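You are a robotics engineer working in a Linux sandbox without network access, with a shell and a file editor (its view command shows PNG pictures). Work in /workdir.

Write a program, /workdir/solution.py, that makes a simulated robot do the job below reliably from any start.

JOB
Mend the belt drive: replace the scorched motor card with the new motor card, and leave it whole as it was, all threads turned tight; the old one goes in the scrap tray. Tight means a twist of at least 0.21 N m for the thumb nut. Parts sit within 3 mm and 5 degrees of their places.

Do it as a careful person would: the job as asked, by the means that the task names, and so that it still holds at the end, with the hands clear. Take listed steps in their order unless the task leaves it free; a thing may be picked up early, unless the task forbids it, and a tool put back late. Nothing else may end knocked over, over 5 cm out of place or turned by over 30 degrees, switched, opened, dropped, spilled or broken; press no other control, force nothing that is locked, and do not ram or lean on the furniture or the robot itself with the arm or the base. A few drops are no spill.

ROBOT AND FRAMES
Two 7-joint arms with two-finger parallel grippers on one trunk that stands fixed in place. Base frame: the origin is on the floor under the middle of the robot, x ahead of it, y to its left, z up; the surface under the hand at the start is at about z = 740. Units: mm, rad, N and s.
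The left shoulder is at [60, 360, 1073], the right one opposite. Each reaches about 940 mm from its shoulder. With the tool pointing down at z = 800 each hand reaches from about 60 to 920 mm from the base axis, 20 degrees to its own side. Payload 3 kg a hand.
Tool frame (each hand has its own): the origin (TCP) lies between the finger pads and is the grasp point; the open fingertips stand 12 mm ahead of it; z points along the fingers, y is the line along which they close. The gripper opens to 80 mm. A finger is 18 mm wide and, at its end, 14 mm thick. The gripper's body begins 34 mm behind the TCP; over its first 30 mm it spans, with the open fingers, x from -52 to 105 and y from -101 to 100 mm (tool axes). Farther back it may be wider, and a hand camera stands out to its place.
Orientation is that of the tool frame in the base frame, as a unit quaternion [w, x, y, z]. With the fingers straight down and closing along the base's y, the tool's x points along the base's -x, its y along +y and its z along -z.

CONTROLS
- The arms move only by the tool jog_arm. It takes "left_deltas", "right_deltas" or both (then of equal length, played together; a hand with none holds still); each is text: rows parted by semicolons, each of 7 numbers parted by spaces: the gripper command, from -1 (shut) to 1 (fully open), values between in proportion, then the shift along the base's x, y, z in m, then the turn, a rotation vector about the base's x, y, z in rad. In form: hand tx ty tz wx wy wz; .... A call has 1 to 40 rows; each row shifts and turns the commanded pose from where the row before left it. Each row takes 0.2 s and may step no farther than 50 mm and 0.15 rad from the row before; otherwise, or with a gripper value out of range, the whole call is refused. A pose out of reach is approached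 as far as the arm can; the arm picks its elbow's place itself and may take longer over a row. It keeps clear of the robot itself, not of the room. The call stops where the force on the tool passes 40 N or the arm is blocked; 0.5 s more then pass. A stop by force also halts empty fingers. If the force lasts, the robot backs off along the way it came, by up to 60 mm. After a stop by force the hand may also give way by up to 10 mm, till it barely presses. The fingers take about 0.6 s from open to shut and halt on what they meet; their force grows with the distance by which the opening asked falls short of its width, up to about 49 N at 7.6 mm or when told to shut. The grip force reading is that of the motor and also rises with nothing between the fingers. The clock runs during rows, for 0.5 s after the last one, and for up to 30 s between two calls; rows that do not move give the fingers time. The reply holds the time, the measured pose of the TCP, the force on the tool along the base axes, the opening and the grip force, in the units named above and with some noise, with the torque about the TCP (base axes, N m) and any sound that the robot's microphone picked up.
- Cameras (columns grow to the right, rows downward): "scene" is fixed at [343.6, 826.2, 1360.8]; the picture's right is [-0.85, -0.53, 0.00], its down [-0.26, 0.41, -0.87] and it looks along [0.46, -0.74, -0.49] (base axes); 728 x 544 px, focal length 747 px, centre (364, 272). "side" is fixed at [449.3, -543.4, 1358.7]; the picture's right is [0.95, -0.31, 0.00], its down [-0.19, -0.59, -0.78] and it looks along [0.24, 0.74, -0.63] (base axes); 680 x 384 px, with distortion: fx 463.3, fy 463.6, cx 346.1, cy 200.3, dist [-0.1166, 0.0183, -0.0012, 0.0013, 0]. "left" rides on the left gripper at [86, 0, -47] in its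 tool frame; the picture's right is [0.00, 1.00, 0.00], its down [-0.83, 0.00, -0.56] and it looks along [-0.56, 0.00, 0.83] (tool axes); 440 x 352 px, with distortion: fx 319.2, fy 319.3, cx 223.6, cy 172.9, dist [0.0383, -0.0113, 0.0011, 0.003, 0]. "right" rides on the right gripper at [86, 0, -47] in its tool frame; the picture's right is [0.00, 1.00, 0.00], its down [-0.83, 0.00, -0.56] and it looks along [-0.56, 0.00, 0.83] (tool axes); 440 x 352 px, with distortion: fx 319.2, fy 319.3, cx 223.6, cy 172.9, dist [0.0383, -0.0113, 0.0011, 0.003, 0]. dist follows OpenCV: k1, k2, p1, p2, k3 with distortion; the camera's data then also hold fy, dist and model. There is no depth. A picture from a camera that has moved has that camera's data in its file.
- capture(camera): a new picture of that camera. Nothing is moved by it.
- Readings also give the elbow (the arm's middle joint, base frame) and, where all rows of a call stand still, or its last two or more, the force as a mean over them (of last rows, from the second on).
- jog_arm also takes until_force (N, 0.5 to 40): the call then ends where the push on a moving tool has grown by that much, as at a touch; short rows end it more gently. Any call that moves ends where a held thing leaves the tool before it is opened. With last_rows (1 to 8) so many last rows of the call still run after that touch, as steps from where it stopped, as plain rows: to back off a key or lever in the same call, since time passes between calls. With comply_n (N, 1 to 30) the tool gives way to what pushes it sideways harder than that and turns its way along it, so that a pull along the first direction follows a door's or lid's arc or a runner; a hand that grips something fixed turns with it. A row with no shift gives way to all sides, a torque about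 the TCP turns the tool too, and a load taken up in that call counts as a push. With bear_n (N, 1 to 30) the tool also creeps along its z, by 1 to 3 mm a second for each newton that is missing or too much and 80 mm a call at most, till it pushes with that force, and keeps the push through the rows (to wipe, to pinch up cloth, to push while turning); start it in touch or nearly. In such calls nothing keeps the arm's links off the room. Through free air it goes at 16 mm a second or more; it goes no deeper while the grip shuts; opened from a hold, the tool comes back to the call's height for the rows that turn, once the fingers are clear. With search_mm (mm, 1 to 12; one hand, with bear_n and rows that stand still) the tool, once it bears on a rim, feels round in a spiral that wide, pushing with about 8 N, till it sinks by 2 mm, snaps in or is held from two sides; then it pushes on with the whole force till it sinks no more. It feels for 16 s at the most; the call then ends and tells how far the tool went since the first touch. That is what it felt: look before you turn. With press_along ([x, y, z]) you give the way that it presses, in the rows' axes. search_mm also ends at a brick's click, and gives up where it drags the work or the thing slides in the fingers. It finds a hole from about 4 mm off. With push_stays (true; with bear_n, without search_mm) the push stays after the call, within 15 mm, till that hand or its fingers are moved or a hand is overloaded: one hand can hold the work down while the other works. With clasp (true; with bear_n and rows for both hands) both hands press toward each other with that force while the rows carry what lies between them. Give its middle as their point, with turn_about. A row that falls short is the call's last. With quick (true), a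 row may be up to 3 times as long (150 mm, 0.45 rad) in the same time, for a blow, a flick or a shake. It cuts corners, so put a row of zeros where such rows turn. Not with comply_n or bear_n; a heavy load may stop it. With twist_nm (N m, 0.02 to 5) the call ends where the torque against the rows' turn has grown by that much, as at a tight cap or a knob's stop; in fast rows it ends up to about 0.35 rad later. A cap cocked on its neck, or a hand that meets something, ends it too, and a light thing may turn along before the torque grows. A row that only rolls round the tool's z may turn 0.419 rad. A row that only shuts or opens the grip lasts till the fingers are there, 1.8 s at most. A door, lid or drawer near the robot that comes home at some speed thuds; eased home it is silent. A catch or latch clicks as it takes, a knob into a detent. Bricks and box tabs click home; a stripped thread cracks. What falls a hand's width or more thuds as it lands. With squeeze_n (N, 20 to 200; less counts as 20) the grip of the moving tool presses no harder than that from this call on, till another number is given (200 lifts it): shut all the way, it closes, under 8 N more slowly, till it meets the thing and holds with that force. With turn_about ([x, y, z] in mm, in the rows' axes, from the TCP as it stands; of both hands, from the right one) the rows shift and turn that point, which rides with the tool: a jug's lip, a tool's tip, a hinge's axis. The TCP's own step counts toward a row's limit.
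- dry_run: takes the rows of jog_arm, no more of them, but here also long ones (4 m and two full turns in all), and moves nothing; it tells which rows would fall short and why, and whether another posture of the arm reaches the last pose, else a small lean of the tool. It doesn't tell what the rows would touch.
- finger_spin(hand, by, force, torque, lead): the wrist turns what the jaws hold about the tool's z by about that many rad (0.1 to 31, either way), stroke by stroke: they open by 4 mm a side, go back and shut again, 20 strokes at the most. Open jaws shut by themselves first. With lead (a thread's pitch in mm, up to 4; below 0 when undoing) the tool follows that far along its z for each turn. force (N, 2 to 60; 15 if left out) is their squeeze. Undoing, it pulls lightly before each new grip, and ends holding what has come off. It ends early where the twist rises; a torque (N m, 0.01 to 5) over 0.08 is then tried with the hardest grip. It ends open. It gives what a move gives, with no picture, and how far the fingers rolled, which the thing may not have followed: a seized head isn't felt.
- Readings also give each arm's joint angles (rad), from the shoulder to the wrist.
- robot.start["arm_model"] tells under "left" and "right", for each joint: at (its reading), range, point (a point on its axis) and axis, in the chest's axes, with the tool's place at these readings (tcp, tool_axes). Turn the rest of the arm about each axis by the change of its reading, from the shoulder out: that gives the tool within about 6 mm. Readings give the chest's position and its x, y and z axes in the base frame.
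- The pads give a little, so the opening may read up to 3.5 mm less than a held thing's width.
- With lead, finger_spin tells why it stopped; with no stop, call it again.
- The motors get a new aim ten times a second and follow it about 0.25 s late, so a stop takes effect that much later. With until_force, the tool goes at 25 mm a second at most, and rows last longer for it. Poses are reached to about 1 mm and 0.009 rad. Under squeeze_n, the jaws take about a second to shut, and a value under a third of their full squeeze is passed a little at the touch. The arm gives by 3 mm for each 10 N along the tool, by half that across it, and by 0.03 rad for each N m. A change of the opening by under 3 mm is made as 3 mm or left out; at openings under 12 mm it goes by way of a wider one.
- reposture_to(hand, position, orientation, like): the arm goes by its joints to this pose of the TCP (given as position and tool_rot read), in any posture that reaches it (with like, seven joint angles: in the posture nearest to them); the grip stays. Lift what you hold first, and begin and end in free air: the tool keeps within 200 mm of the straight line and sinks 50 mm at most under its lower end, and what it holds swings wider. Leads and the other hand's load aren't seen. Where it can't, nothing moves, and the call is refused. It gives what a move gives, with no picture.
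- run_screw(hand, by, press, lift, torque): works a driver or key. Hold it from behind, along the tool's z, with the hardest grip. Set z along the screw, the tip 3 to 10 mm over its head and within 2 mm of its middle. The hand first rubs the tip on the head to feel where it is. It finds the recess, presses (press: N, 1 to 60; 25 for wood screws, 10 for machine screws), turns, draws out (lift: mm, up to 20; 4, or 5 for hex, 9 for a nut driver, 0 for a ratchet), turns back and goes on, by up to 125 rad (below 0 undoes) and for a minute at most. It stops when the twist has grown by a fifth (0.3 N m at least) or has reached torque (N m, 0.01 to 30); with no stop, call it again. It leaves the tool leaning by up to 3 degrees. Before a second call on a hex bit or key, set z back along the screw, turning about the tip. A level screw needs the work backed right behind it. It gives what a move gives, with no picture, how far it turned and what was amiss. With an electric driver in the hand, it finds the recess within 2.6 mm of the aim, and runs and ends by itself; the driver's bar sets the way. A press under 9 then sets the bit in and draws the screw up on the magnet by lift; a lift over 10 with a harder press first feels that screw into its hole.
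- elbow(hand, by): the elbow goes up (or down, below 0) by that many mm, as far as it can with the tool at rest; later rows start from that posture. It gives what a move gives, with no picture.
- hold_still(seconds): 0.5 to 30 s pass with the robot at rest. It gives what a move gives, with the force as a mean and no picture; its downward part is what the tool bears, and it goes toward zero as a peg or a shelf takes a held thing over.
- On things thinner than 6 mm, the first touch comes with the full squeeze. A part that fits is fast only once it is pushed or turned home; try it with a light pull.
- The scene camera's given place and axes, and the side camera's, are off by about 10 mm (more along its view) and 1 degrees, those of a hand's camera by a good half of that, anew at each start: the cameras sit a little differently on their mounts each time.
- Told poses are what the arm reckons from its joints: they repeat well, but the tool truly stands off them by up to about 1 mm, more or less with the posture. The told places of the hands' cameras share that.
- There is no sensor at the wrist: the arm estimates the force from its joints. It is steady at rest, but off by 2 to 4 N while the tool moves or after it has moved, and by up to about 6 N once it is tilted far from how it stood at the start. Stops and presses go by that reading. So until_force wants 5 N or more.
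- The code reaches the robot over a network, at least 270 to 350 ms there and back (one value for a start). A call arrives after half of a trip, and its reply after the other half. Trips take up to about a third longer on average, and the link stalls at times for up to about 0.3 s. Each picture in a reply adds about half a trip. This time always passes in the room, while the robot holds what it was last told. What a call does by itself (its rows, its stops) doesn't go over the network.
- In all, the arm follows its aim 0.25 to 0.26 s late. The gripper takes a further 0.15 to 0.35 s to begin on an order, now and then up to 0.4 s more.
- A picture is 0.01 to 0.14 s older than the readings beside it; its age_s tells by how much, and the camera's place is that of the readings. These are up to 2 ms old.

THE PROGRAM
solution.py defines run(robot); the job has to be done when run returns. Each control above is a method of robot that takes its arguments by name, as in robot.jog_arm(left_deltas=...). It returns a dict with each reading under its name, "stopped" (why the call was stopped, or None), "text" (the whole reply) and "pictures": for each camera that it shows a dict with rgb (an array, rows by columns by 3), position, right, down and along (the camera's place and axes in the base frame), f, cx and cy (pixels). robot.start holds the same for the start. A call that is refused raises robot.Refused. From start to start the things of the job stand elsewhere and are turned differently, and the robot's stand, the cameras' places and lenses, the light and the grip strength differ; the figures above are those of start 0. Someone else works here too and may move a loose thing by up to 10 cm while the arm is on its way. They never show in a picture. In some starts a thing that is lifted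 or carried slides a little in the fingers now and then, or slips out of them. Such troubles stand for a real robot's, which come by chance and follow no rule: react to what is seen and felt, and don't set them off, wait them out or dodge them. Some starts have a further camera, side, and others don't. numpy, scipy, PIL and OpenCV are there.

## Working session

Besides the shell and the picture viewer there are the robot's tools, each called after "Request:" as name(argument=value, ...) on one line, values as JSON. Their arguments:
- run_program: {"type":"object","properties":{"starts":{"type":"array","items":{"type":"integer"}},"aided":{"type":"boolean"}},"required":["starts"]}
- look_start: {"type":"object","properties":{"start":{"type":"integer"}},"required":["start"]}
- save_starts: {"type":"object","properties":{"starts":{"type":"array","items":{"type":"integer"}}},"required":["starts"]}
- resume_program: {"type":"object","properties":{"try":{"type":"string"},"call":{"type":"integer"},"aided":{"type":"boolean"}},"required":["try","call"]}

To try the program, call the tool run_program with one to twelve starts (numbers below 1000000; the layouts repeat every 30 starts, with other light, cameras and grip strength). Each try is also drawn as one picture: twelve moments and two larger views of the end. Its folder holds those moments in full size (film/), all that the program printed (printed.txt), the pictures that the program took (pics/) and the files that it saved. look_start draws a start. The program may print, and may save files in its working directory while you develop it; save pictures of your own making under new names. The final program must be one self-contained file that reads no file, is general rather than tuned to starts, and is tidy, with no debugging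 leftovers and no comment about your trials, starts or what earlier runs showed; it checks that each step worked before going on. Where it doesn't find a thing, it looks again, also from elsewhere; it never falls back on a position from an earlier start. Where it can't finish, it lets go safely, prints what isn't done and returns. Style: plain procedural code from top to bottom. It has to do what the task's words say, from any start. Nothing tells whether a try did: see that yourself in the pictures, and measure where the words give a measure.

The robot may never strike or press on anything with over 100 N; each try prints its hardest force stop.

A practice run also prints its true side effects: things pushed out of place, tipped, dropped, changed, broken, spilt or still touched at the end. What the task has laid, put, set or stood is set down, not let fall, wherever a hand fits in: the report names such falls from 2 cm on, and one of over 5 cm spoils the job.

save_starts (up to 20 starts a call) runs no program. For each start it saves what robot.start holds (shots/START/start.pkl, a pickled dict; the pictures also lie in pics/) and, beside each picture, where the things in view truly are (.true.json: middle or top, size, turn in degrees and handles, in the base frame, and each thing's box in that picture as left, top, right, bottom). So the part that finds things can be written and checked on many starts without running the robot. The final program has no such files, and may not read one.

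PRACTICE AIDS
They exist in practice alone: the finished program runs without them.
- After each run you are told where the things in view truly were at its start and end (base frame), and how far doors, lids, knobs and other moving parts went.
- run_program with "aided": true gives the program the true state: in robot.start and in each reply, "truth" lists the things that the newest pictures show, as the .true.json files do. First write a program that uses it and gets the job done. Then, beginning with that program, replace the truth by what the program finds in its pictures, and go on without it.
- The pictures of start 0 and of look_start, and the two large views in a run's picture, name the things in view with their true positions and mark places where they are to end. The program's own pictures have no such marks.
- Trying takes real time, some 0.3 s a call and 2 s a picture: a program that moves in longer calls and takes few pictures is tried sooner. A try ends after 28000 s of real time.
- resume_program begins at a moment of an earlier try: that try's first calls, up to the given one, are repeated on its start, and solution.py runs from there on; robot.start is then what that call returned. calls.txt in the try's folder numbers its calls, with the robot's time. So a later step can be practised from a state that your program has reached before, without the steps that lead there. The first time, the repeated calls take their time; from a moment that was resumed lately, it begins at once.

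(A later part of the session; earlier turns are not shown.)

```bash
cd /workdir; cat src/a_geom.py src/b_parts.py src/d_motion.py
```

```text
from contextlib import suppress
from itertools import islice, product

import cv2
import numpy as np
from scipy.spatial.transform import Rotation

# ---------------------------------------------------------------- frames (4 x 4, mm, degrees)


def frame(x=0.0, y=0.0, z=0.0, yaw=0.0, pitch=0.0, roll=0.0):
    T = np.eye(4)
    T[:3, :3] = Rotation.from_euler('ZYX', [yaw, pitch, roll], degrees=True).as_matrix()
    T[:3, 3] = x, y, z
    return T


def nudge(v):
    """The frame of a shift v[:3] and a rotation vector v[3:] in degrees."""
    T = np.eye(4)
    T[:3, :3] = cv2.Rodrigues(np.radians(np.asarray(v[3:6], float)))[0]
    T[:3, 3] = v[:3]
    return T


def inv(T):
    out = np.eye(4)
    out[:3, :3] = T[:3, :3].T
    out[:3, 3] = -T[:3, :3].T @ T[:3, 3]
    return out


def unit(vector):
    return vector / max(np.linalg.norm(vector), 1e-9)


def apply(T, points):
    return np.asarray(points, float) @ T[:3, :3].T + T[:3, 3]


def moved(T, x=0.0, y=0.0, z=0.0):
    return frame(x, y, z) @ T


def at_height(T, z):
    return moved(T, z=z - T[2, 3])


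def turned(T, rotation):
    """T turned about its own origin by a rotation vector in the base's axes."""
    return frame(*T[:3, 3]) @ nudge([0, 0, 0, *rotation]) @ frame(*-T[:3, 3]) @ T


def yaw_of(T):
    return np.degrees(np.arctan2(T[1, 0], T[0, 0]))


def tilt_of(T):
    return np.degrees(np.arccos(np.clip(T[2, 2], -1, 1)))


def wrap(angle, period=360.0):
    return (angle + period / 2) % period - period / 2


def turn_between(A, B):
    return np.degrees(Rotation.from_matrix(B[:3, :3] @ A[:3, :3].T).as_rotvec())


def gap(A, B):
    """How far two frames lie apart, in mm and in degrees."""
    return np.linalg.norm(A[:3, 3] - B[:3, 3]), np.linalg.norm(turn_between(A, B))


def fingers_down(x=0.0, y=0.0, z=0.0, yaw=0.0, pitch=0.0):
    """A tool frame that points down. A positive pitch lifts the hand's camera."""
    return frame(x, y, z, yaw, pitch) @ np.diag([-1.0, 1.0, -1.0, 1.0])


# ---------------------------------------------------------------- solid models

OTHER, GREEN, STEEL, BLUE, YELLOW, DARK, LIGHT, RED = range(8)


def prism(outline, low, high, colour, edges=True):
    outline = np.asarray(outline, float)
    n = len(outline)
    side = np.roll(outline, -1, 0) - outline
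    normals = np.c_[side[:, 1], -side[:, 0], np.zeros(n)] / np.linalg.norm(side, axis=1)[:, None]
    normals = np.r_[normals, [[0, 0, -1], [0, 0, 1]]]
    corners = np.r_[np.c_[outline, np.full(n, low)], np.c_[outline, np.full(n, high)]]
    offsets = (normals @ corners.T).max(1)
    return dict(corners=corners, normals=normals, offsets=offsets, colour=colour, edges=edges,
                flat=high - low < 0.1)


def box(x, y, length, width, low, high, colour, edges=True):
    signs = np.array([[-1, -1], [1, -1], [1, 1], [-1, 1]])
    return prism([x, y] + signs * [length / 2, width / 2], low, high, colour, edges)


def cylinder(x, y, diameter, low, high, colour, edges=True):
    a = np.arange(20) * np.pi / 10
    return prism([x, y] + np.c_[np.cos(a), np.sin(a)] * diameter * 0.503, low, high, colour, edges)


def shifted(solids, x=0.0, y=0.0, z=0.0):
    return [dict(s, corners=s['corners'] + [x, y, z], offsets=s['offsets'] + s['normals'] @ [x, y, z])
            for s in solids]


def model(solids, spacing=3.0):
    """Solids with points sampled along their edges; seams within one colour are left out."""
    rows = []
    for s in solids:
        n = len(s['corners']) // 2
        for i in range(n if s['edges'] else 0):
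            j = (i + 1) % n
            lines = [(n + i, n + j, i, n + 1)]
            if not s['flat']:
                lines += [(i, j, i, n), (j, n + j, i, j)]
            for a, b, face_a, face_b in lines:
                start, run = s['corners'][a], s['corners'][b] - s['corners'][a]
                length = np.linalg.norm(run)
                count = max(1, int(length / spacing))
                normal_a, normal_b = s['normals'][face_a], s['normals'][face_b]
                points = start + np.outer((np.arange(count) + 0.5) / count, run)
                seam = np.zeros(count, bool)
                for other in solids:
                    if other is not s and other['colour'] == s['colour'] and not s['flat']:
                        for step in (normal_a - normal_b, normal_b - normal_a):
                            depth = (points + 0.1 * step) @ other['normals'].T - other['offsets']
                            seam |= (depth < 0).all(1)
                outward = normal_a if s['flat'] else normal_a + normal_b
                if s['flat']:
                    normal_a = normal_b
                kind = s['flat'] or normal_a @ normal_b < 0.7, s['flat'], s['colour']
                rows += [np.r_[p, run / length, normal_a, normal_b, outward, kind] for p in points[~seam]]
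    rows = np.array(rows)
    return dict(solids=solids, points=rows[:, :3], tangents=rows[:, 3:6], normal_a=rows[:, 6:9],
                normal_b=rows[:, 9:12], outward=rows[:, 12:15], sharp=rows[:, 15] > 0, mark=rows[:, 16] > 0,
                colour=rows[:, 17], corners=np.concatenate([s['corners'] for s in solids]))


def centre_of(shape, T):
    return apply(T, (shape['corners'].min(0) + shape['corners'].max(0)) / 2)


def lowest(shape, T):
    return apply(T, shape['corners'])[:, 2].min()


def laid_at(shape, T, x, y, z):
    """The shape, turned as in T, with its centre over x, y and its lowest point at the height z."""
    return moved(T, *([x, y] - centre_of(shape, T)[:2]), z - lowest(shape, T))


def hidden(points, eye, solids):
    """Which of the points the solids hide from the eye."""
    result = np.zeros(len(points), bool)
    for s in solids:
        if s['flat']:
            continue
        room = s['offsets'] - 0.15 - s['normals'] @ eye
        rate = (points - eye) @ s['normals'].T
        rate = np.where(np.abs(rate) < 1e-9, 1e-9, rate)
        t = room / rate
        enter = np.where(rate < 0, t, 0).max(1)
        leave = np.where(rate > 0, t, 1).min(1)
        result |= np.maximum(enter, 0) < np.minimum(leave, 1)
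    return result


# ---------------------------------------------------------------- the parts, each with z = 0 at its foot

TABLE = 740.0
HEIGHT_DOUBT = 0.3
STUD_X, STUD_TOP = 77.0, 141.0
COVER_Z, NUT_Z, PLATE_Z, FILTER_Z, COMB_Z, CARD_Z = 48.0, 130.0, 92.0, 109.0, 64.0, 15.0
COMB_X, HOLDER_Z = 42.0, 5.0


def card_solids(colour):
    tops = [box(x, 0, length, 2.2, 53.4, 58.6, colour) for x, length in ((-59, 19), (0, 69), (59, 19))]
    return [box(0, 0, 137, 2.2, 0, 53.5, colour), box(0, 0, 32, 10, 57.4, 72.4, colour)] + tops


NUT = [cylinder(0, 0, 28, 4, 16.3, YELLOW), cylinder(0, 0, 6, 17, 17, DARK)]
NUT_BOSS = [cylinder(0, 0, 14, 0.3, 4, YELLOW), cylinder(0, 0, 6, 0, 0.3, DARK)]
COVER = [box(0, 0, 180, 122, 0, 82, STEEL), box(0, 0, 50, 14, 96, 108, DARK, False),
         box(0, 0, 46, 8, 82, 96, DARK, False)]
COVER += [box(7 * i, y, 3, 32, 82.05, 82.05, DARK) for i in range(-6, 7) for y in (-33.5, 33.5)]
FILTER = [box(0, 0, 58, 58, 0, 14, LIGHT), box(0, 0, 48, 48, 14.05, 14.05, DARK)]
PLATE = [box(0, 0, 170, 100, 0, 2.3, LIGHT), box(0, 0, 50, 50, 2.3, 20.6, DARK)]
COMB = [box(0, 0, 14, 84, 0.2, 19.3, YELLOW)]
COMB_SLITS = [box(0, y, width, slit, 0, depth, YELLOW)
              for y in (-30, 0, 30) for width, slit, depth in ((14, 5.5, 0.2), (14.6, 3, 9.5))]
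CARD = card_solids(BLUE)
HOLDER = [box(0, 0, 160, 48, 0, 11, DARK), box(0, -16, 71, 12.4, 11.05, 11.05, LIGHT)]
HOLDER += [box(x, 0, 14, 16, 11, 24, DARK, False) for x in (-59, 59)]
TRAY = [box(0, 0, 184, 114, 0, 4, RED, False)] + [box(x, 0, 3, 104, 0, 25, RED) for x in (-93.5, 93.5)]
TRAY += [box(0, y, 174, 3, 0, 25, RED) for y in (-58.5, 58.5)]
BASE = [box(0, 0, 180, 122, 0, 48, LIGHT)]
CLOSED = BASE + shifted(COVER, z=COVER_Z) + shifted(NUT, -STUD_X, 0, NUT_Z) + shifted(NUT, STUD_X, 0, NUT_Z)
CHASSIS = [box(0, y, 180, 2.7, 0, 46, LIGHT) for y in (-59.65, 59.65)]
CHASSIS += [box(x, 0, 14.6, 109.4, 46, PLATE_Z, LIGHT) for x in (-77.4, 77.4)]
CHASSIS += shifted(card_solids(RED), 0, -30, CARD_Z) + shifted(card_solids(GREEN), 0, 30, CARD_Z)

STUDS = [cylinder(x, 0, 5.8, PLATE_Z, STUD_TOP, LIGHT) for x in (-STUD_X, STUD_X)]
HAND = [box(-8.5, 0, 87, 202, -130, -34, LIGHT), box(70, 0, 70, 50, -80, -34, DARK),
        box(0, 0, 120, 120, -270, -130, LIGHT)]


def part(name, solids, colours, underside=(), **traits):
    """A thing of the job.

    Grip is the tool's frame in the part's, seat the part's frame in the drive's. From entry above its seat the part
    is guided in, and unpressed it rests that much above it. Smaller shifts in the fingers than blur cannot be seen,
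    and of a glossy part, which mirrors the bench, only how far it has sunk.
    Set aside, it stands at its place on the bench or at its perch on another thing; hold is the hand and grip for it.
    Once it has fallen, it may lie in any of its postures, and is taken by a handle: a point, an axis and a width.
    """
    plain = dict(period=180, squeeze=200, hands=('left', 'right'), rests=0.0, blur=0.0, glossy=False,
                 postures=[frame()])
    return dict(plain, name=name, shape=model(solids), all_round=model(solids + list(underside)), colours=colours,
                pose=None, on=None, place=None, hold=None, fallen=False, barred=[]) | traits


def rolled(*angles):
    return [frame(roll=angle) for angle in angles]


X, Y, Z = np.eye(3)
drive = part('drive', CLOSED, [STEEL], grip=fingers_down(z=148), opening=40, width=13.8)
holder = part('card holder', HOLDER + shifted(CARD, z=HOLDER_Z), [BLUE])
tray = part('scrap tray', TRAY, [RED])
nuts = [part('thumb nut', NUT, [YELLOW], NUT_BOSS, period=15, grip=fingers_down(z=15), opening=42, width=26.7,
             blur=2.5, glossy=True, on=drive, seat=frame(x, 0, NUT_Z), entry=15, rests=6.0, hands=('left',),
             hold=('left', fingers_down(z=15)), perch=frame(47 * np.sign(x), 0, 82),
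             postures=rolled(0, 90, -90, 180), handles=[(10 * Z, X, 26.7)])
        for x in (-STUD_X, STUD_X)]
cover = part('cover', COVER, [STEEL], grip=fingers_down(z=100), opening=40, width=13.8,
             on=drive, seat=frame(z=COVER_Z), entry=53, handles=[(102 * Z, Y, 13.8), (102 * Z, X, 49.7)])
air_filter = part('air filter', FILTER, [LIGHT, DARK], period=90, grip=fingers_down(z=13), opening=76, width=57.5,
                  squeeze=25, on=drive, seat=frame(z=FILTER_Z), entry=10,
                  postures=rolled(0, 90, -90), handles=[(y * Y + 7 * Z, X, 57.5) for y in (0, 18, -18)])
plate = part('fan plate', PLATE, [LIGHT, DARK], grip=fingers_down(z=17), opening=70, width=49.7,
             on=drive, seat=frame(z=PLATE_Z), entry=54, handles=[(13 * Z, Y, 49.7), (13 * Z, X, 49.7)])
combs = [part('card comb', COMB, [YELLOW], COMB_SLITS, grip=fingers_down(0, -19, 23, -90, 22), opening=19, width=13.2,
              on=drive, seat=frame(x, 0, COMB_Z), entry=15,
              postures=rolled(0, 90, -90, 180) + [frame(pitch=90), frame(pitch=-90)],
              handles=[(y * Y + 10 * Z, axis, width) for y in (0, 19, 36) for axis, width in ((X, 13.2), (Z, 18.8))])
         for x in (-COMB_X, COMB_X)]
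old_card, new_card = (part(name, CARD, [BLUE], grip=fingers_down(z=67, pitch=10), opening=16, width=9.5, blur=2.5,
                           on=on, seat=frame(z=CARD_Z), perch=frame(z=HOLDER_Z), entry=82, rests=5.7,
                           postures=rolled(0, 86, -86), handles=[(65 * Z, X, 31.5), (65 * Z, Y, 9.5)])
                      for name, on in (('scorched card', drive), ('new card', holder)))
CASING = nuts + [cover, air_filter, plate] + combs
PARKING_ORDER = [cover, plate, air_filter] + combs
THINGS = CASING + [old_card, new_card, drive, holder, tray]


def rest_on(thing, carrier):
    """Notes that the thing is now in or on the carrier, or (None) on its own, and how drive and holder then look."""
    thing['on'] = carrier
    closed = cover['on'] is drive
    solids = BASE + STUDS if closed else CHASSIS + STUDS
    for t in nuts + [cover] if closed else THINGS:
        if t['on'] is drive:
            solids = solids + shifted(t['shape']['solids'], *t['seat'][:3, 3])
    drive['shape'] = model(solids)
    stocked = new_card['on'] is holder
    holder.update(shape=model(HOLDER + shifted(CARD, z=HOLDER_Z) * stocked), colours=[BLUE if stocked else DARK])


def whereabouts(thing):
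    if thing['on'] is None:
        return thing['pose']
    return whereabouts(thing['on']) @ thing['seat' if thing['on'] is drive else 'perch']


# ---------------------------------------------------------------- moving the arms

SIDE = {'left': 1, 'right': -1}
REACH = 708.0
CLEAR_HEIGHT = 910.0
link = {}
jaws = {'left': 80, 'right': 80}
held = {'left': None, 'right': None}


class Setback(Exception):
    """A step did not go as it should have."""


def reading(hand, name):
    return link['reading'][f'{hand}_{name}']


def pose_of(hand):
    w, x, y, z = reading(hand, 'tool_rot')
    T = frame(*reading(hand, 'position'))
    T[:3, :3] = Rotation.from_quat([x, y, z, w]).as_matrix()
    return T


def shoulder(hand):
    return np.array([60.0, 360.0 * SIDE[hand], 1073.0])


def bearing(hand, point):
    x, y = np.asarray(point)[:2] - shoulder(hand)[:2]
    return np.degrees(np.arctan2(y, x))


def attitude(hand, T):
    """The tool's lean from straight down, as a rotation vector, and its heading, unwound as the wrist has it."""
    lean = unit(np.cross([0, 0, -1], T[:3, 2])) * (180 - tilt_of(T))
    middle = bearing(hand, T[:3, 3]) - 45 * SIDE[hand]
    return lean, middle + wrap(yaw_of(nudge([0, 0, 0, *-lean]) @ T) + 180 - middle)


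def spare_reach(hand, T):
    """How many mm the arm could stretch beyond T; below zero where it does not get there."""
    wrist = T[:3, 3] - 207 * T[:3, 2] - shoulder(hand)
    along = wrist @ T[:3, 2]
    stretch = np.hypot(along, np.linalg.norm(wrist - along * T[:3, 2]) - 88)
    twist = attitude(hand, T)[1] - bearing(hand, T[:3, 3]) + 45 * SIDE[hand]
    return REACH - stretch if stretch > 330 and abs(twist) < 152 else -1000.0


def send(hand, steps, **options):
    """Plays steps of (opening, tool frame) from the present pose. Returns why the arm stopped, if it did."""
    aim = pose_of(hand)
    for first in range(0, len(steps), 40):
        rows = []
        for jaws[hand], T in steps[first:first + 40]:
            shift = np.round(T[:3, 3] - aim[:3, 3], 1)
            turn = np.round(np.radians(turn_between(aim, T)), 3)
            aim = moved(turned(aim, np.degrees(turn)), *shift)
            rows.append(' '.join(f'{v:.4f}' for v in (jaws[hand] / 40 - 1, *shift / 1000, *turn)))
        link['reading'] = link['robot'].jog_arm(**{f'{hand}_deltas': '; '.join(rows)}, **options)
        if link['reading']['stopped']:
            return link['reading']['stopped']
    return None


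def route(hand, stations, pace=45.0, opening=None):
    """Steps from the present pose through the stations, easing in and out of each."""
    A, opening = pose_of(hand), jaws[hand] if opening is None else opening
    steps = [] if opening == jaws[hand] else [(opening, A)]
    for B in stations:
        (lean_a, yaw_a), (lean_b, yaw_b) = attitude(hand, A), attitude(hand, B)
        turn = np.hypot(np.linalg.norm(lean_b - lean_a), yaw_b - yaw_a)
        count = int(max(gap(A, B)[0] / pace, turn / min(pace / 3, 7.5))) + 1
        weights = np.minimum(np.minimum(np.arange(count + 1), np.arange(count, -1, -1)) + 0.5, 1)
        for t in np.cumsum(weights) / weights.sum() if count > 1 else [1.0]:
            T = fingers_down(*(1 - t) * A[:3, 3] + t * B[:3, 3], (1 - t) * yaw_a + t * yaw_b)
            steps.append((opening, turned(T, (1 - t) * lean_a + t * lean_b)))
        A = B
    return steps


def hand_over(hand):
    """Notes that the hand no longer holds its load, which is now on the bench below it. Returns the load."""
    hold, held[hand] = held[hand], None
    thing, T = hold['thing'], pose_of(hand) @ hold['grasp']
    thing['pose'] = frame(*centre_of(thing['shape'], T)[:2], TABLE, yaw_of(T))
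    return thing


def check_hold(hand):
    if held[hand] and reading(hand, 'width') < held[hand]['width'] - 4:
        thing = hand_over(hand)
        thing['fallen'] = True
        raise Setback(f"the {thing['name']} slipped out of the fingers")


def go(hand, *stations, pace=45.0, opening=None, slack=10.0):
    """Moves through free air, and makes sure that the hand arrived."""
    stopped = send(hand, route(hand, stations, pace, opening))
    check_hold(hand)
    if stopped:
        raise Setback(f'the {hand} arm was stopped on its way')
    here = pose_of(hand)
    if gap(here, stations[-1])[0] > slack or gap(here, stations[-1])[1] > 5:
        send(hand, route(hand, [moved(here, *(here - stations[-1])[:3, 3])]))
        raise Setback(f'the {hand} arm fell short')


def clear_height(hand, T):
    """The height at which the hand, held as in T, and its load pass over everything on the bench."""
    points = [[0, 0, 25]] + [c for s in HAND for c in s['corners']]
    if held[hand]:
        points += list(apply(held[hand]['grasp'], held[hand]['thing']['shape']['corners']))
    return CLEAR_HEIGHT + T[2, 3] - apply(T, points)[:, 2].min()


def idle_pose(hand):
    return fingers_down(400, 520 * SIDE[hand], 1100)


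def unwind(hand):
    """High over the bench, brings the arm back to its plain posture."""
    here = pose_of(hand)
    go(hand, at_height(here, max(here[2, 3], 1020)), slack=60)
    T = idle_pose(hand)
    x, y, z, w = Rotation.from_matrix(T[:3, :3]).as_quat().tolist()
    side = float(np.radians(bearing(hand, T[:3, 3])))
    link['reading'] = link['robot'].reposture_to(hand=hand, position=T[:3, 3].tolist(), orientation=[w, x, y, z],
                                                 like=[side, -0.4, 0, 2.3, 0, 1.2, side])


def travel(hand, T, opening=None):
    """Up to a height that clears the work, across, and down to T; the other hand makes way first."""
    other = 'left' if hand == 'right' else 'right'
    if gap(T, idle_pose(hand))[0] > 1 and gap(pose_of(other), idle_pose(other))[0] > 30:
        travel(other, idle_pose(other))
    if abs(reading(hand, 'joint angles')[2]) > 1.3 and not held[hand]:
        unwind(hand)
    here, pace = pose_of(hand), 35 if held[hand] else 45
    if np.linalg.norm((T - here)[:2, 3]) < 12 and gap(here, T)[1] < 10:
        return go(hand, T, pace=pace, opening=opening)
    height = max(clear_height(hand, here), clear_height(hand, T))
    if here[2, 3] < height - 3 and opening not in (None, jaws[hand]):
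        go(hand, at_height(here, height))
    stations = [at_height(S, height) for S in (pose_of(hand), T) if S[2, 3] < height - 3]
    return go(hand, *stations, T, pace=pace, opening=opening)


def settle(hand, T, within=0.8):
    """Steers the measured pose onto T, always from above, so that the joints' play lies as it will further down."""
    go(hand, T, pace=25)
    for _ in range(3):
        if np.linalg.norm((pose_of(hand) - T)[:2, 3]) < within and gap(pose_of(hand), T)[1] < within:
            break
        go(hand, moved(T, z=6), T, pace=6.5)


def feel(hand, rise, force=6.0, pace=5.0):
    """Moves slowly up or down until something pushes back. Tells whether something did."""
    stopped = send(hand, route(hand, [moved(pose_of(hand), z=rise)], pace), until_force=force)
    check_hold(hand)
    return bool(stopped)


def sink(hand, z, slack):
    """Feels gently down to the height z. Tells whether the hand came within slack of it."""
    for pace in (1.6, 0.8):
        feel(hand, z - pose_of(hand)[2, 3], pace=pace)
        if pose_of(hand)[2, 3] < z + slack:
            return True
    return False


def set_jaws(hand, opening, **options):
    send(hand, [(opening, pose_of(hand))], **options)
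    return reading(hand, 'width')


def roll_steps(start, opening, angle):
    """Steps that roll the tool by the angle, anticlockwise seen from above."""
    count = int(abs(angle) / 23) + 1
    return [(opening, start @ frame(yaw=-angle * t)) for t in np.arange(1, count + 1) / count]


def wrist_angle(hand):
    return np.degrees(reading(hand, 'joint angles')[6])


def photograph(hand, mask_load=True):
    picture = link['robot'].capture(camera=hand)['pictures'][hand]
    return make_view(hand, picture, pose_of(hand), reading(hand, 'width'), held[hand] if mask_load else None)


def view_from(hand, T):
    travel(hand, T, None if held[hand] else 80)
    return photograph(hand)


def viewpoint(hand, point, distance, turn=0.0):
    """A tool frame from which the camera looks at the point, leaning outward as far as the reach asks."""
    side = bearing(hand, point)
    for farther, lean in product((0, 60, 120, 200), range(0, 50, 5)):
        T = frame(yaw=side) @ frame(pitch=-lean) @ fingers_down(yaw=turn, pitch=10)
        T = moved(T, *(point - apply(T @ MOUNT, [0, 0, distance + farther])))
        if spare_reach(hand, T) > 8 and T[2, 3] > clear_height(hand, T) - 30:
            return T
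    raise Setback(f'the {hand} hand cannot look there')
```

```bash
cd /workdir; cat src/e_plan.py src/f_handle.py; sed -n 1,35p src/g_rescue.py
```

```text
# ---------------------------------------------------------------- a map of the bench, and plans made on it

CELL = 4.0
GRID = np.stack(np.meshgrid(np.arange(380, 1200, CELL), np.arange(-660, 900, CELL), TABLE, indexing='ij'), -1)[:, :, 0]
bare, strange = np.zeros((2, *GRID.shape[:2]), bool)


def cells(points):
    at = np.round((points[..., :2] - GRID[0, 0, :2]) / CELL).astype(int)
    return np.clip(at[..., 0], 0, bare.shape[0] - 1), np.clip(at[..., 1], 0, bare.shape[1] - 1)


def grown(image, margin):
    size = 2 * int(round(margin / CELL)) + 1
    return cv2.dilate(image.astype(np.float32), cv2.getStructuringElement(cv2.MORPH_ELLIPSE, (size, size)))


def chart(view, things):
    """Notes where the picture shows the bare bench, and where it shows something other than these things."""
    seen = apply(inv(camera(view)), GRID)
    uv = pixels(view, seen)
    ok = open_to_view(view, uv, 3) & (seen[..., 2] > 50)
    known = np.any([render(view, t['shape'], inv(camera(view)) @ t['pose']) < 255 for t in things], 0)
    known = cv2.dilate(known.astype(np.uint8), np.ones((21, 21), np.uint8)) > 0
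    column, row = np.round(uv[ok]).astype(int).T
    green = view['colours'][row, column] == GREEN
    bare[ok] |= green
    strange[ok] |= ~green & ~known[row, column]
    for t in things:
        bare[grown(footprint(t['shape']['solids'], t['pose']), 16) > 0] = True


def distance_to(mask):
    return cv2.distanceTransform((~mask).astype(np.uint8), cv2.DIST_L2, 3) * CELL


def footprint(solids, T):
    mask = np.zeros(bare.shape, np.uint8)
    rows, columns = cells(apply(T, np.concatenate([s['corners'] for s in solids])))
    return cv2.fillConvexPoly(mask, cv2.convexHull(np.c_[columns, rows].astype(np.int32)), 1) > 0


def relief(placed):
    """Heights over the bench with these (solids, pose) on it. Off its edges, what is not known rises steeply."""
    (front, right), (_, left) = np.percentile(GRID[bare][::7, :2], (0.3, 99.7), axis=0)
    x, y = GRID[..., 0], GRID[..., 1]
    unknown = strange & ~bare & (x > front + 40) & (np.abs(y - right + 35) > 55) & (np.abs(y - left - 35) > 55)
    heights = np.minimum(np.cumsum(unknown, 0) * 3 * CELL, 270) * unknown
    for solids, T in placed:
        for s in solids:
            heights = np.maximum(heights, footprint([s], T) * (apply(T, s['corners'])[:, 2].max() - TABLE))
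    return heights


def lattice(solids, spacing=14.0):
    """Points that fill the solids' boxes."""
    boxes = [(s['corners'].min(0), s['corners'].max(0)) for s in solids]
    axes = [[np.linspace(a, b, int((b - a) / spacing) + 2) for a, b in zip(*ends)] for ends in boxes]
    return np.concatenate([np.stack(np.meshgrid(*a), -1).reshape(-1, 3) for a in axes])


def fingers(opening):
    return box(0, 0, 18, opening + 28, -12, 12, DARK)


HAND_POINTS = lattice(HAND)
FOREARM = np.array(list(product(range(-40, 250, 20), range(-60, 131, 20))))


def above(points, heights):
    return (points[:, 2] - TABLE > heights[cells(points)] + 5).all()


def hand_clear(T, heights):
    return above(apply(T, HAND_POINTS), heights)


def hand_fits(hand, T, heights, spare=4.0):
    """Whether the arm reaches T with the hand, the wrist and the forearm clear of everything."""
    if spare_reach(hand, T) <= spare or not hand_clear(T, heights):
        return False
    behind = T[:3, 3] - 207 * T[:3, 2]
    hinge = unit(np.cross(T[:3, 2], shoulder(hand) - behind))
    wrist = behind + 88 * np.cross(hinge, T[:3, 2])
    return above(wrist - 56 * Z + FOREARM @ [unit(shoulder(hand) - wrist), hinge], heights)


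def on_bench(but=None):
    return [t for t in THINGS if t['on'] is None and t is not but and t is not old_card]


def standing(*things):
    return [(t['shape']['solids'], t['pose']) for t in things]


def grips(thing):
    return [thing['grip'], frame(yaw=180) @ thing['grip']]


def between(A, B, t):
    return frame(*(1 - t) * A[:3, 3] + t * B[:3, 3], yaw_of(A) + t * wrap(yaw_of(B) - yaw_of(A)))


def plan_carry(start, end, others):
    """Stations along which the drive passes, just above the bench, without meeting anything."""
    blocked = (grown(relief(others), 8) > 0) & ~(grown(footprint(BASE, start) | footprint(BASE, end), 4) > 0)
    outline = lattice([box(0, 0, 180, 122, 0, 0, LIGHT)], 8)
    (x0, y0), (x1, y1) = start[:2, 3], end[:2, 3]
    ways = [[]] + [[frame(x + back, y, TABLE, yaw_of(T))] for back in (0, -40)
                   for x, y in ((x1, y0), (x0, y1), ((x0 + x1) / 2, (y0 + y1) / 2)) for T in (start, end)]
    for way in ways:
        stations = [start] + way + [end]
        poses = [between(A, B, t) for A, B in zip(stations, stations[1:]) for t in np.linspace(0, 1, 15)]
        if not any(blocked[cells(apply(T, outline))].any() for T in poses):
            return stations[1:]
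    return None


def plan_laying(hand, grasp, heights):
    """The tool frame at which the held card leans with its foot on the tray's floor, and how far it slants."""
    choices = product((0, 8, 16, 24), (25, 32, 18), (0, 12, -12), (0, 15, -15), (0, 180), (0, 180), (1, -1))
    for slant, lean, skew, along, side, flip, sign in choices:
        if (skew and along) or (sign < 0 and not slant):
            continue
        lift = 4 + 68.5 * np.sin(np.radians(slant))
        foot = tray['pose'] @ frame(yaw=side + skew) @ frame(along, 33, lift, roll=lean)
        T = foot @ frame(yaw=flip, pitch=sign * slant) @ inv(grasp)
        if hand_fits(hand, T, heights) and hand_clear(T @ frame(z=-30), heights):
            return T, slant
    return None, 90


def plan_scrapping(W):
    """The hand and grip that take the old card from the drive at W to the tray, with the laying and its slant."""
    heights = grown(relief([(CLOSED, W)] + standing(holder)), 16)
    plans = [(hand, grip, *plan_laying(hand, inv(grip), heights)) for hand, grip in zip(SIDE, grips(old_card))
             if spare_reach(hand, W @ old_card['seat'] @ grip) > 15]
    return min(plans, key=lambda plan: plan[3])


def pinch_on_tab():
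    """A grip on the ends of the new card's tab, in the holder's frame, leaning only as far as the reach asks."""
    pinches = []
    for back, skew, lean in product((2, 5, 8), (0, 7, -7), range(20, 56, 5)):
        corner = 12 * np.cos(np.radians(lean)) + 9 * np.sin(np.radians(lean))
        pinches.append(fingers_down(0, -back, HOLDER_Z + 60.5 + corner, 90 + skew, -lean))
    return max(pinches, key=lambda pinch: min(spare_reach('left', holder['pose'] @ pinch), 7))


def card_within_reach(H, heights, spare):
    return any(hand_fits('left', H @ frame(z=HOLDER_Z) @ grip, heights, spare) for grip in grips(new_card))


def plan_fetch(heights):
    """Where the holder has to stand for the new card to be taken from above."""
    H, pinch = holder['pose'], pinch_on_tab()
    if card_within_reach(H, heights, 8):
        return H
    outline = lattice(HOLDER[:1], 8)
    toward = wrap(bearing('left', H[:3, 3]) - yaw_of(H) - 90)
    headings = sorted((-15, -8, 0, 8, 15), key=lambda a: abs(a - toward))
    for distance, heading in product(range(30, 190, 10), headings):
        T = H @ frame(yaw=heading) @ frame(y=-distance) @ frame(yaw=-heading)
        if (card_within_reach(T, heights, 18) and not heights[cells(apply(T, outline))].any()
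                and hand_clear(T @ pinch, heights) and hand_clear(H @ pinch, heights)):
            return T
    return None


def plan_push(home, heights):
    """Tool frames between which the open fingertips push the empty holder as near to home as the arm reaches."""
    H, pushes = holder['pose'], []
    leans = [(90, -lean) for lean in (0, 12, 20)] + [(-90, lean) for lean in (12, 20)]
    for skew, (yaw, pitch) in product((0, 8, -8), leans):
        sine, cosine = abs(np.sin(np.radians(pitch))), np.cos(np.radians(pitch))
        pusher = frame(yaw=skew) @ fingers_down(0, -24 - 12 * sine - 9 * cosine, 2.5 + 12 * cosine + 9 * sine, yaw, pitch)
        start = H @ frame(y=-16) @ pusher
        for share in np.arange(1, 0.15, -0.05):
            end = between(H, home, share) @ pusher
            if hand_fits('left', start, heights) and hand_fits('left', end, heights):
                pushes.append((share, start, end))
                break
    return max(pushes, key=lambda push: push[0], default=(0, None, None))[1:]


def fill_bench(W, fetched, laying, margin, spread):
    """For each part a hand, a grip that also suits its seat in the drive at W, and a place on the bare bench."""
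    placed, plans = [(CLOSED, W), (holder['shape']['solids'], fetched)] + standing(tray), []
    shadow = [dict(corners=apply(laying, s['corners']) * [1, 1, 0] + [0, 0, TABLE + 1]) for s in HAND]
    elbow_room = [([cylinder(0, 0, 120, 0, 1, OTHER)], fetched), (shadow, np.eye(4))]
    ground = grown(~bare, 12) == 0
    places = GRID[::3, ::3][ground[::3, ::3]]
    for thing in PARKING_ORDER:
        heights = relief(placed + elbow_room if thing is cover else placed)
        cost = spread * np.abs(places[:, 1] - W[1, 3])
        if thing is cover or thing is plate:
            cost += places[:, 0]
        else:  # small parts lie back from the edge, with room for the hand all round them
            cost += np.abs(places[:, 0] - W[0, 3] - 10) - 2 * np.minimum(distance_to(heights > 90)[cells(places)], 180)
        free, heights = ground & (grown(heights, margin) == 0), grown(heights, 14)
        choices = [(hand, grip) for hand, grip in product(thing['hands'], grips(thing))
                   if spare_reach(hand, W @ thing['seat'] @ grip) > 10]
        options = ((hand, grip, T) for T in free_poses(floor_space(thing), places[np.argsort(cost)], free)
                   for hand, grip in choices if hand_fits(hand, T @ grip, heights, 25))
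        plans.append(next(options, None))
        if plans[-1] is None:
            return None
        placed.append((thing['shape']['solids'] + floor_space(thing), plans[-1][2]))
    return plans


def plan_parking(W, fetched, laying, margins):
    """Fills the bench from the drive outward, or else from its ends inward, with the widest margin that fits."""
    tries = (fill_bench(W, fetched, laying, margin, spread) for margin in margins for spread in (0.3, -0.3))
    return next(filter(None, tries), None)


def floor_space(thing):
    """What the thing and the open fingers round it cover, as a low slab."""
    corners = np.r_[thing['shape']['corners'], apply(thing['grip'], fingers(thing['opening'])['corners'])]
    low, high = corners.min(0)[:2], corners.max(0)[:2]
    return [box(*(low + high) / 2, *(high - low), 0, 1, OTHER)]


def free_poses(solids, places, free, yaws=(-90, 0, -45, -135, 180, 45)):
    outline, places = lattice(solids, 10), places[free[cells(places)]]
    fits = [free[cells(places[:, None] + apply(frame(yaw=yaw), outline))].all(1) for yaw in yaws]
    return (frame(*places[i], yaws[k]) for i, k in np.argwhere(np.transpose(fits)))


def plan_work_spot():
    """A place for the drive within easy reach that leaves room for all the rest of the job."""
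    ground = (grown(~bare, 12) == 0) & (grown(relief(standing(holder, tray)), 20) == 0)
    outline = lattice(BASE, 8)
    spots = []
    for y, yaw in product(range(-80, 300, 20), (-90, -70, -110)):
        row = (frame(x, y, TABLE, yaw) for x in range(560, 780, 8))
        spots += islice((W for W in row if ground[cells(apply(W, outline))].all()), 0, 9, 4)
    spots = [W for W in spots if all(spare_reach('left', W @ t['seat'] @ t['grip']) > 15 for t in nuts + [new_card])]
    spots.sort(key=lambda W: W[0, 3] + 0.3 * abs(W[1, 3] - 40) + 2 * abs(yaw_of(W) + 90))
    best, least_slant = None, 90
    for margin in (16, 10):
        for W in spots:
            fetched = plan_fetch(grown(relief([(CLOSED, W)] + standing(tray)), margin))
            if fetched is None or plan_carry(drive['pose'], W, standing(holder, tray)) is None:
                continue
            laying, slant = plan_scrapping(W)[2:]
            if slant < least_slant and plan_parking(W, fetched, laying, [margin]):
                best, least_slant = W, slant
            if least_slant <= 8:
                break
        if best is not None:
            return best
    raise Setback('there is no room on the bench to work on the drive')


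# ---------------------------------------------------------------- finding things

SURE = 0.45
SURVEY = [('right', fingers_down(470, -200, 1150)), ('left', fingers_down(470, 520, 1150)),
          ('left', fingers_down(680, 330, 1130, 0, 15)), ('left', fingers_down(470, 150, 1150))]
SECOND_SURVEY = [('left', fingers_down(620, 0, 1150, 0, 10)), ('left', fingers_down(640, 560, 1130, -20, 10)),
                 ('right', fingers_down(640, -120, 1130, 20, 10)), ('right', fingers_down(560, -420, 1130, 0, 5))]


def middle_of(thing):
    return centre_of(thing['shape'], whereabouts(thing))


def recognise(view, thing):
    """Looks for the thing close to where it is believed to be, and notes its exact pose."""
    T, quality = search(view, thing['shape'], [thing['pose']], 10)
    if quality > SURE:
        thing['pose'] = T
    return quality > SURE


def seek(views, thing):
    """Looks for the thing anywhere in the pictures. Labels are taken to face the robot."""
    size = np.ptp(thing['shape']['corners'], axis=0)
    heading = -90 if thing['pose'] is None else yaw_of(thing['pose'])
    best, best_merit = None, 0.0
    for level, view in product((0, -16, 16), views):  # an uncalibrated camera misjudges the distance
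        if level and (best_merit > 0.7 or calibrated[view['hand']]):
            continue
        patches = blobs(view, thing['colours'], TABLE + size[2] / 2, 0.08 * size[0] * size[1], 3 * size @ size)
        places = [(point, 40) for point in patches[:5]] + ([] if thing['pose'] is None else [(thing['pose'][:3, 3], 110)])
        for point, radius in places:
            guesses = [frame(*point[:2], TABLE + level, heading + a) for a in range(0, 180, 15)]
            T, quality = search(view, thing['shape'], guesses, radius)
            merit = quality * (1 + likeness(view, thing['shape'], T)[1]) / 2
            if quality > SURE - 0.05 and merit > best_merit:
                best, best_merit = moved(T, *-level * view['told'][:3, 2] / view['told'][2, 2]), merit
    if best is not None:
        thing['pose'] = frame(*best[:3, 3], heading + wrap(yaw_of(best) - heading, 180))
    return best is not None


def find(hand, thing):
    """Looks for a thing that is not where it should be: first round there, then all over the bench."""
    nearby = [] if thing['pose'] is None else [(hand, viewpoint(hand, middle_of(thing), 340, a)) for a in (0, 60, -60)]
    for eye, T in nearby + SECOND_SURVEY + SURVEY:
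        if seek([view_from(eye, T)], thing):
            return
    raise Setback(f"the {thing['name']} is not to be seen")


def inspect(hand, thing, station):
    """Measures the thing from the tool frame that station() gives, following it if it has moved."""
    for _ in range(4):
        before = thing['pose']
        view = view_from(hand, station())
        if not recognise(view, thing):
            find(hand, thing)
        elif gap(before, thing['pose'])[0] < 14:
            return view
    raise Setback(f"the {thing['name']} cannot be made out")


def look_over(hand, thing, distance=270):
    return inspect(hand, thing, lambda: viewpoint(hand, middle_of(thing), distance))


def calibrate_camera(hand):
    """Finds the camera's true seat on the hand from three or more views of the closed drive."""
    shape, views, poses = drive['shape'], [], []
    for turn in (0, 70, -70, -35, 35, -100):
        view = view_from(hand, viewpoint(hand, middle_of(drive), 240, turn * SIDE[hand]))
        guesses = [search(view, shape, [moved(drive['pose'], z=z)], 30)[0] for z in (-24, -12, 0, 12, 24)]
        T, quality = max((fit_free([view], shape, T) for T in guesses), key=lambda fitted: fitted[1])
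        if quality > 0.7:
            views, poses = views + [view], poses + [T]
        if len(views) >= 3:
            T, quality = calibrate(views, shape, poses)
            if quality > 0.8:
                drive['pose'], calibrated[hand] = at_height(T, TABLE), True
                return
            mount_error[hand] = np.eye(4)
    find(hand, drive)
    raise Setback(f'the {hand} camera could not be calibrated')


# ---------------------------------------------------------------- picking and placing

OFFSETS = [(0, 0), (0, 0)] + [r * np.array([np.cos(a), np.sin(a)]) for r in (1.2, 2.4)
                              for a in np.radians([0, 180, 90, 270, 45, 225, 135, 315])]


def hover(hand, T):
    return at_height(T, max(T[2, 3] + 90, clear_height(hand, T) if T[2, 3] > TABLE + 60 else 0))


def descend(hand, thing, goal, opening):
    """From above, brings the open fingers round the thing."""
    go(hand, moved(goal, z=60), opening=opening)
    settle(hand, moved(goal, z=22))
    if not sink(hand, goal[2, 3], 3):
        thing['barred'].append(goal)
        raise Setback(f"the fingers did not get round the {thing['name']}")
    if not (thing['on'] or thing['glossy']) and likeness(photograph(hand), thing['shape'], thing['pose'])[0] < 0.1:
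        raise Setback(f"the {thing['name']} is no longer between the fingers")


def reach_for(hand, thing, grip):
    """Measures the thing from close above and brings the open fingers round it. Returns its pose."""
    if thing['on'] or thing is drive:
        view = inspect(hand, thing['on'] or thing, lambda: hover(hand, whereabouts(thing) @ grip))
    else:
        view = view_from(hand, hover(hand, thing['pose'] @ grip))
        if not recognise(view, thing):
            raise Setback(f"the {thing['name']} is no longer in its place")
    T = whereabouts(thing)
    if thing['on']:
        closer, quality = fit_resting([view], thing['shape'], T, (2, 1.5, 1))
        T = frame(*closer[:3, 3], yaw_of(T)) if quality > 0.6 and gap(T, closer)[0] < 3 else T
    descend(hand, thing, T @ grip, thing['opening'])
    return T


def grasp(hand, thing, grip, T, width):
    """Shuts the fingers on the thing that stands at T."""
    opening = jaws[hand]
    if abs(set_jaws(hand, 0, squeeze_n=thing['squeeze']) - width) > 3:
        set_jaws(hand, opening)
        raise Setback(f"the fingers missed the {thing['name']}")
    off = inv(pose_of(hand)) @ T @ grip
    slide = np.array([off[0, 3], 0, off[2, 3], 0, turn_between(np.eye(4), off)[1], 0])
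    held[hand] = dict(thing=thing, grip=grip, width=width, slide=slide, grasp=nudge(slide) @ inv(grip))
    thing['pose'] = T


def measure_grasp(hand):
    """Sees whether the load has slid in the fingers."""
    hold = held[hand]
    thing, slide = hold['thing'], hold['slide']
    if thing['fallen']:
        return
    view = photograph(hand, mask_load=False)

    def place(view, x):
        return inv(camera(view)) @ view['tool'] @ nudge(x) @ inv(hold['grip'])

    if thing['shape']['solids'] is CARD:
        match = match_card_ends(view, place(view, np.zeros(6)))
        if match:
            slide = solve([view], [match], place, slide, np.array([1, 0.01, 10, 0.01, 1, 0.01]))
    else:
        doubt, best = (0.2, 0.2, 5, 0.2, 0.2, 0.2) if thing['glossy'] else (4, 0.8, 4, 0.5, 4, 1), SURE - 0.05
        down = np.r_[-pose_of(hand)[2, :3], 0, 0, 0]
        for sunk, reaches in [(0, (2, 1.5, 1))] + [(sunk, (5, 4, 3, 2, 1)) for sunk in (0, 6, 12)]:
            x, quality = fit([view], thing['shape'], place, doubt, reaches, hold['slide'] + sunk * down)
            if quality > best + 0.05:
                slide, best = x, quality
    if np.abs(slide - hold['slide']).max() > thing['blur']:
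        hold.update(slide=slide, grasp=nudge(slide) @ inv(hold['grip']))


def lift(hand, guided):
    """Lifts the load clear, feeling its way over the first stretch."""
    thing = held[hand]['thing']
    carrier = thing['on']
    rest_on(thing, None)
    if feel(hand, guided, 22):
        rest_on(thing, carrier)
        let_go(hand)
        raise Setback(f"the {thing['name']} does not come away")
    go(hand, at_height(pose_of(hand), clear_height(hand, pose_of(hand))), pace=20)


def pick(hand, thing, grip):
    grasp(hand, thing, grip, reach_for(hand, thing, grip), thing['width'])
    lift(hand, thing['entry'] if thing['on'] else 10)
    measure_grasp(hand)


def lower(hand, target, carrier):
    """Lowers the load onto the target. In the drive it feels round for its way in where it is caught too high."""
    hold = held[hand]
    thing, goal = hold['thing'], target @ inv(hold['grasp'])
    entry, rests = (thing['entry'], thing['rests']) if carrier else (25, 0)
    travel(hand, at_height(goal, clear_height(hand, goal)))
    for offset in OFFSETS:
        measure_grasp(hand)
        goal = target @ frame(*offset) @ inv(hold['grasp'])
        settle(hand, moved(goal, z=entry), 0.45 if carrier else 3)
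        down = sink(hand, goal[2, 3] + rests - 2, 4.5)
        if carrier is None:
            thing['fallen'] |= not down
            return
        if down and not link['reading']['stopped']:
            feel(hand, -5, pace=0.8)
        if down and pose_of(hand)[2, 3] > goal[2, 3] + rests - 5:
            return
        go(hand, moved(goal, z=entry), pace=10)
        if down:
            break
    raise Setback(f"the {thing['name']} does not come to rest in its place")


def put(hand, target, carrier=None):
    lower(hand, target, carrier)
    rest_on(held[hand]['thing'], carrier)
    let_go(hand)


def let_go(hand):
    """Opens the fingers where they are and lifts them clear."""
    set_jaws(hand, max(held[hand]['thing']['opening'], held[hand]['width'] + 5), squeeze_n=200)
    hand_over(hand)
    go(hand, moved(pose_of(hand), z=40), pace=15)


# ---------------------------------------------------------------- parts that have been moved or have fallen

FOUND = 0.53
LEANS = (0, 15, -15, 30, -23, 42)
TILTS = rolled(22, -22, 45, -45) + [frame(pitch=angle) for angle in (22, -22, 45, -45)]


def can_lie(thing, T, heights):
    """Whether the part could lie at T: over the bench, on something, and not inside another one of its colours."""
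    shape, middle = thing['all_round'], centre_of(thing['shape'], T)
    for twin in CASING + [old_card, new_card]:
        if twin is not thing and twin['colours'] == thing['colours'] and not twin['fallen']:
            point = apply(inv(whereabouts(twin)), middle)
            if any((s['normals'] @ point < s['offsets'] + 4).all() for s in twin['shape']['solids']):
                return False
    support = heights[footprint(shape['solids'], T)].max()
    return grown(bare, 16)[cells(middle)] > 0 and lowest(shape, T) < TABLE + support + 15


def confirm(views, view, shape, T):
    """Tests a pose found in one view against the others, on the bench and along the line of sight: (quality, pose)."""
    def alike(T):
        return np.array([max(likeness(v, shape, T)[0], 0) for v in views])

    ray = camera(view)[:3, 3] - centre_of(shape, T)
    raised = max((moved(T, *ray * rise / ray[2]) for rise in range(-36, 37, 6)), key=lambda S: alike(S).sum())
    seeing = [v for v, score in zip(views, alike(raised)) if score > 0.2]
    if len(seeing) < min(2, len(views)):
        return 0.0, T
    fits = [(*fit_free(seeing, shape, raised, (10, 10, 10, 15, 15, 15)), 0.0)]
    if lowest(shape, T) < TABLE + 1 and lowest(shape, raised) < TABLE + 13:
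        fits.append((*fit_resting(seeing, shape, T), 0.06))
    return max(((np.sqrt(edges * np.sort(alike(S))[-len(seeing):].mean()) + bonus, S) for S, edges, bonus in fits
                if lowest(shape, S) > TABLE - 2.5), key=lambda scored: scored[0], default=(0.0, T))
```

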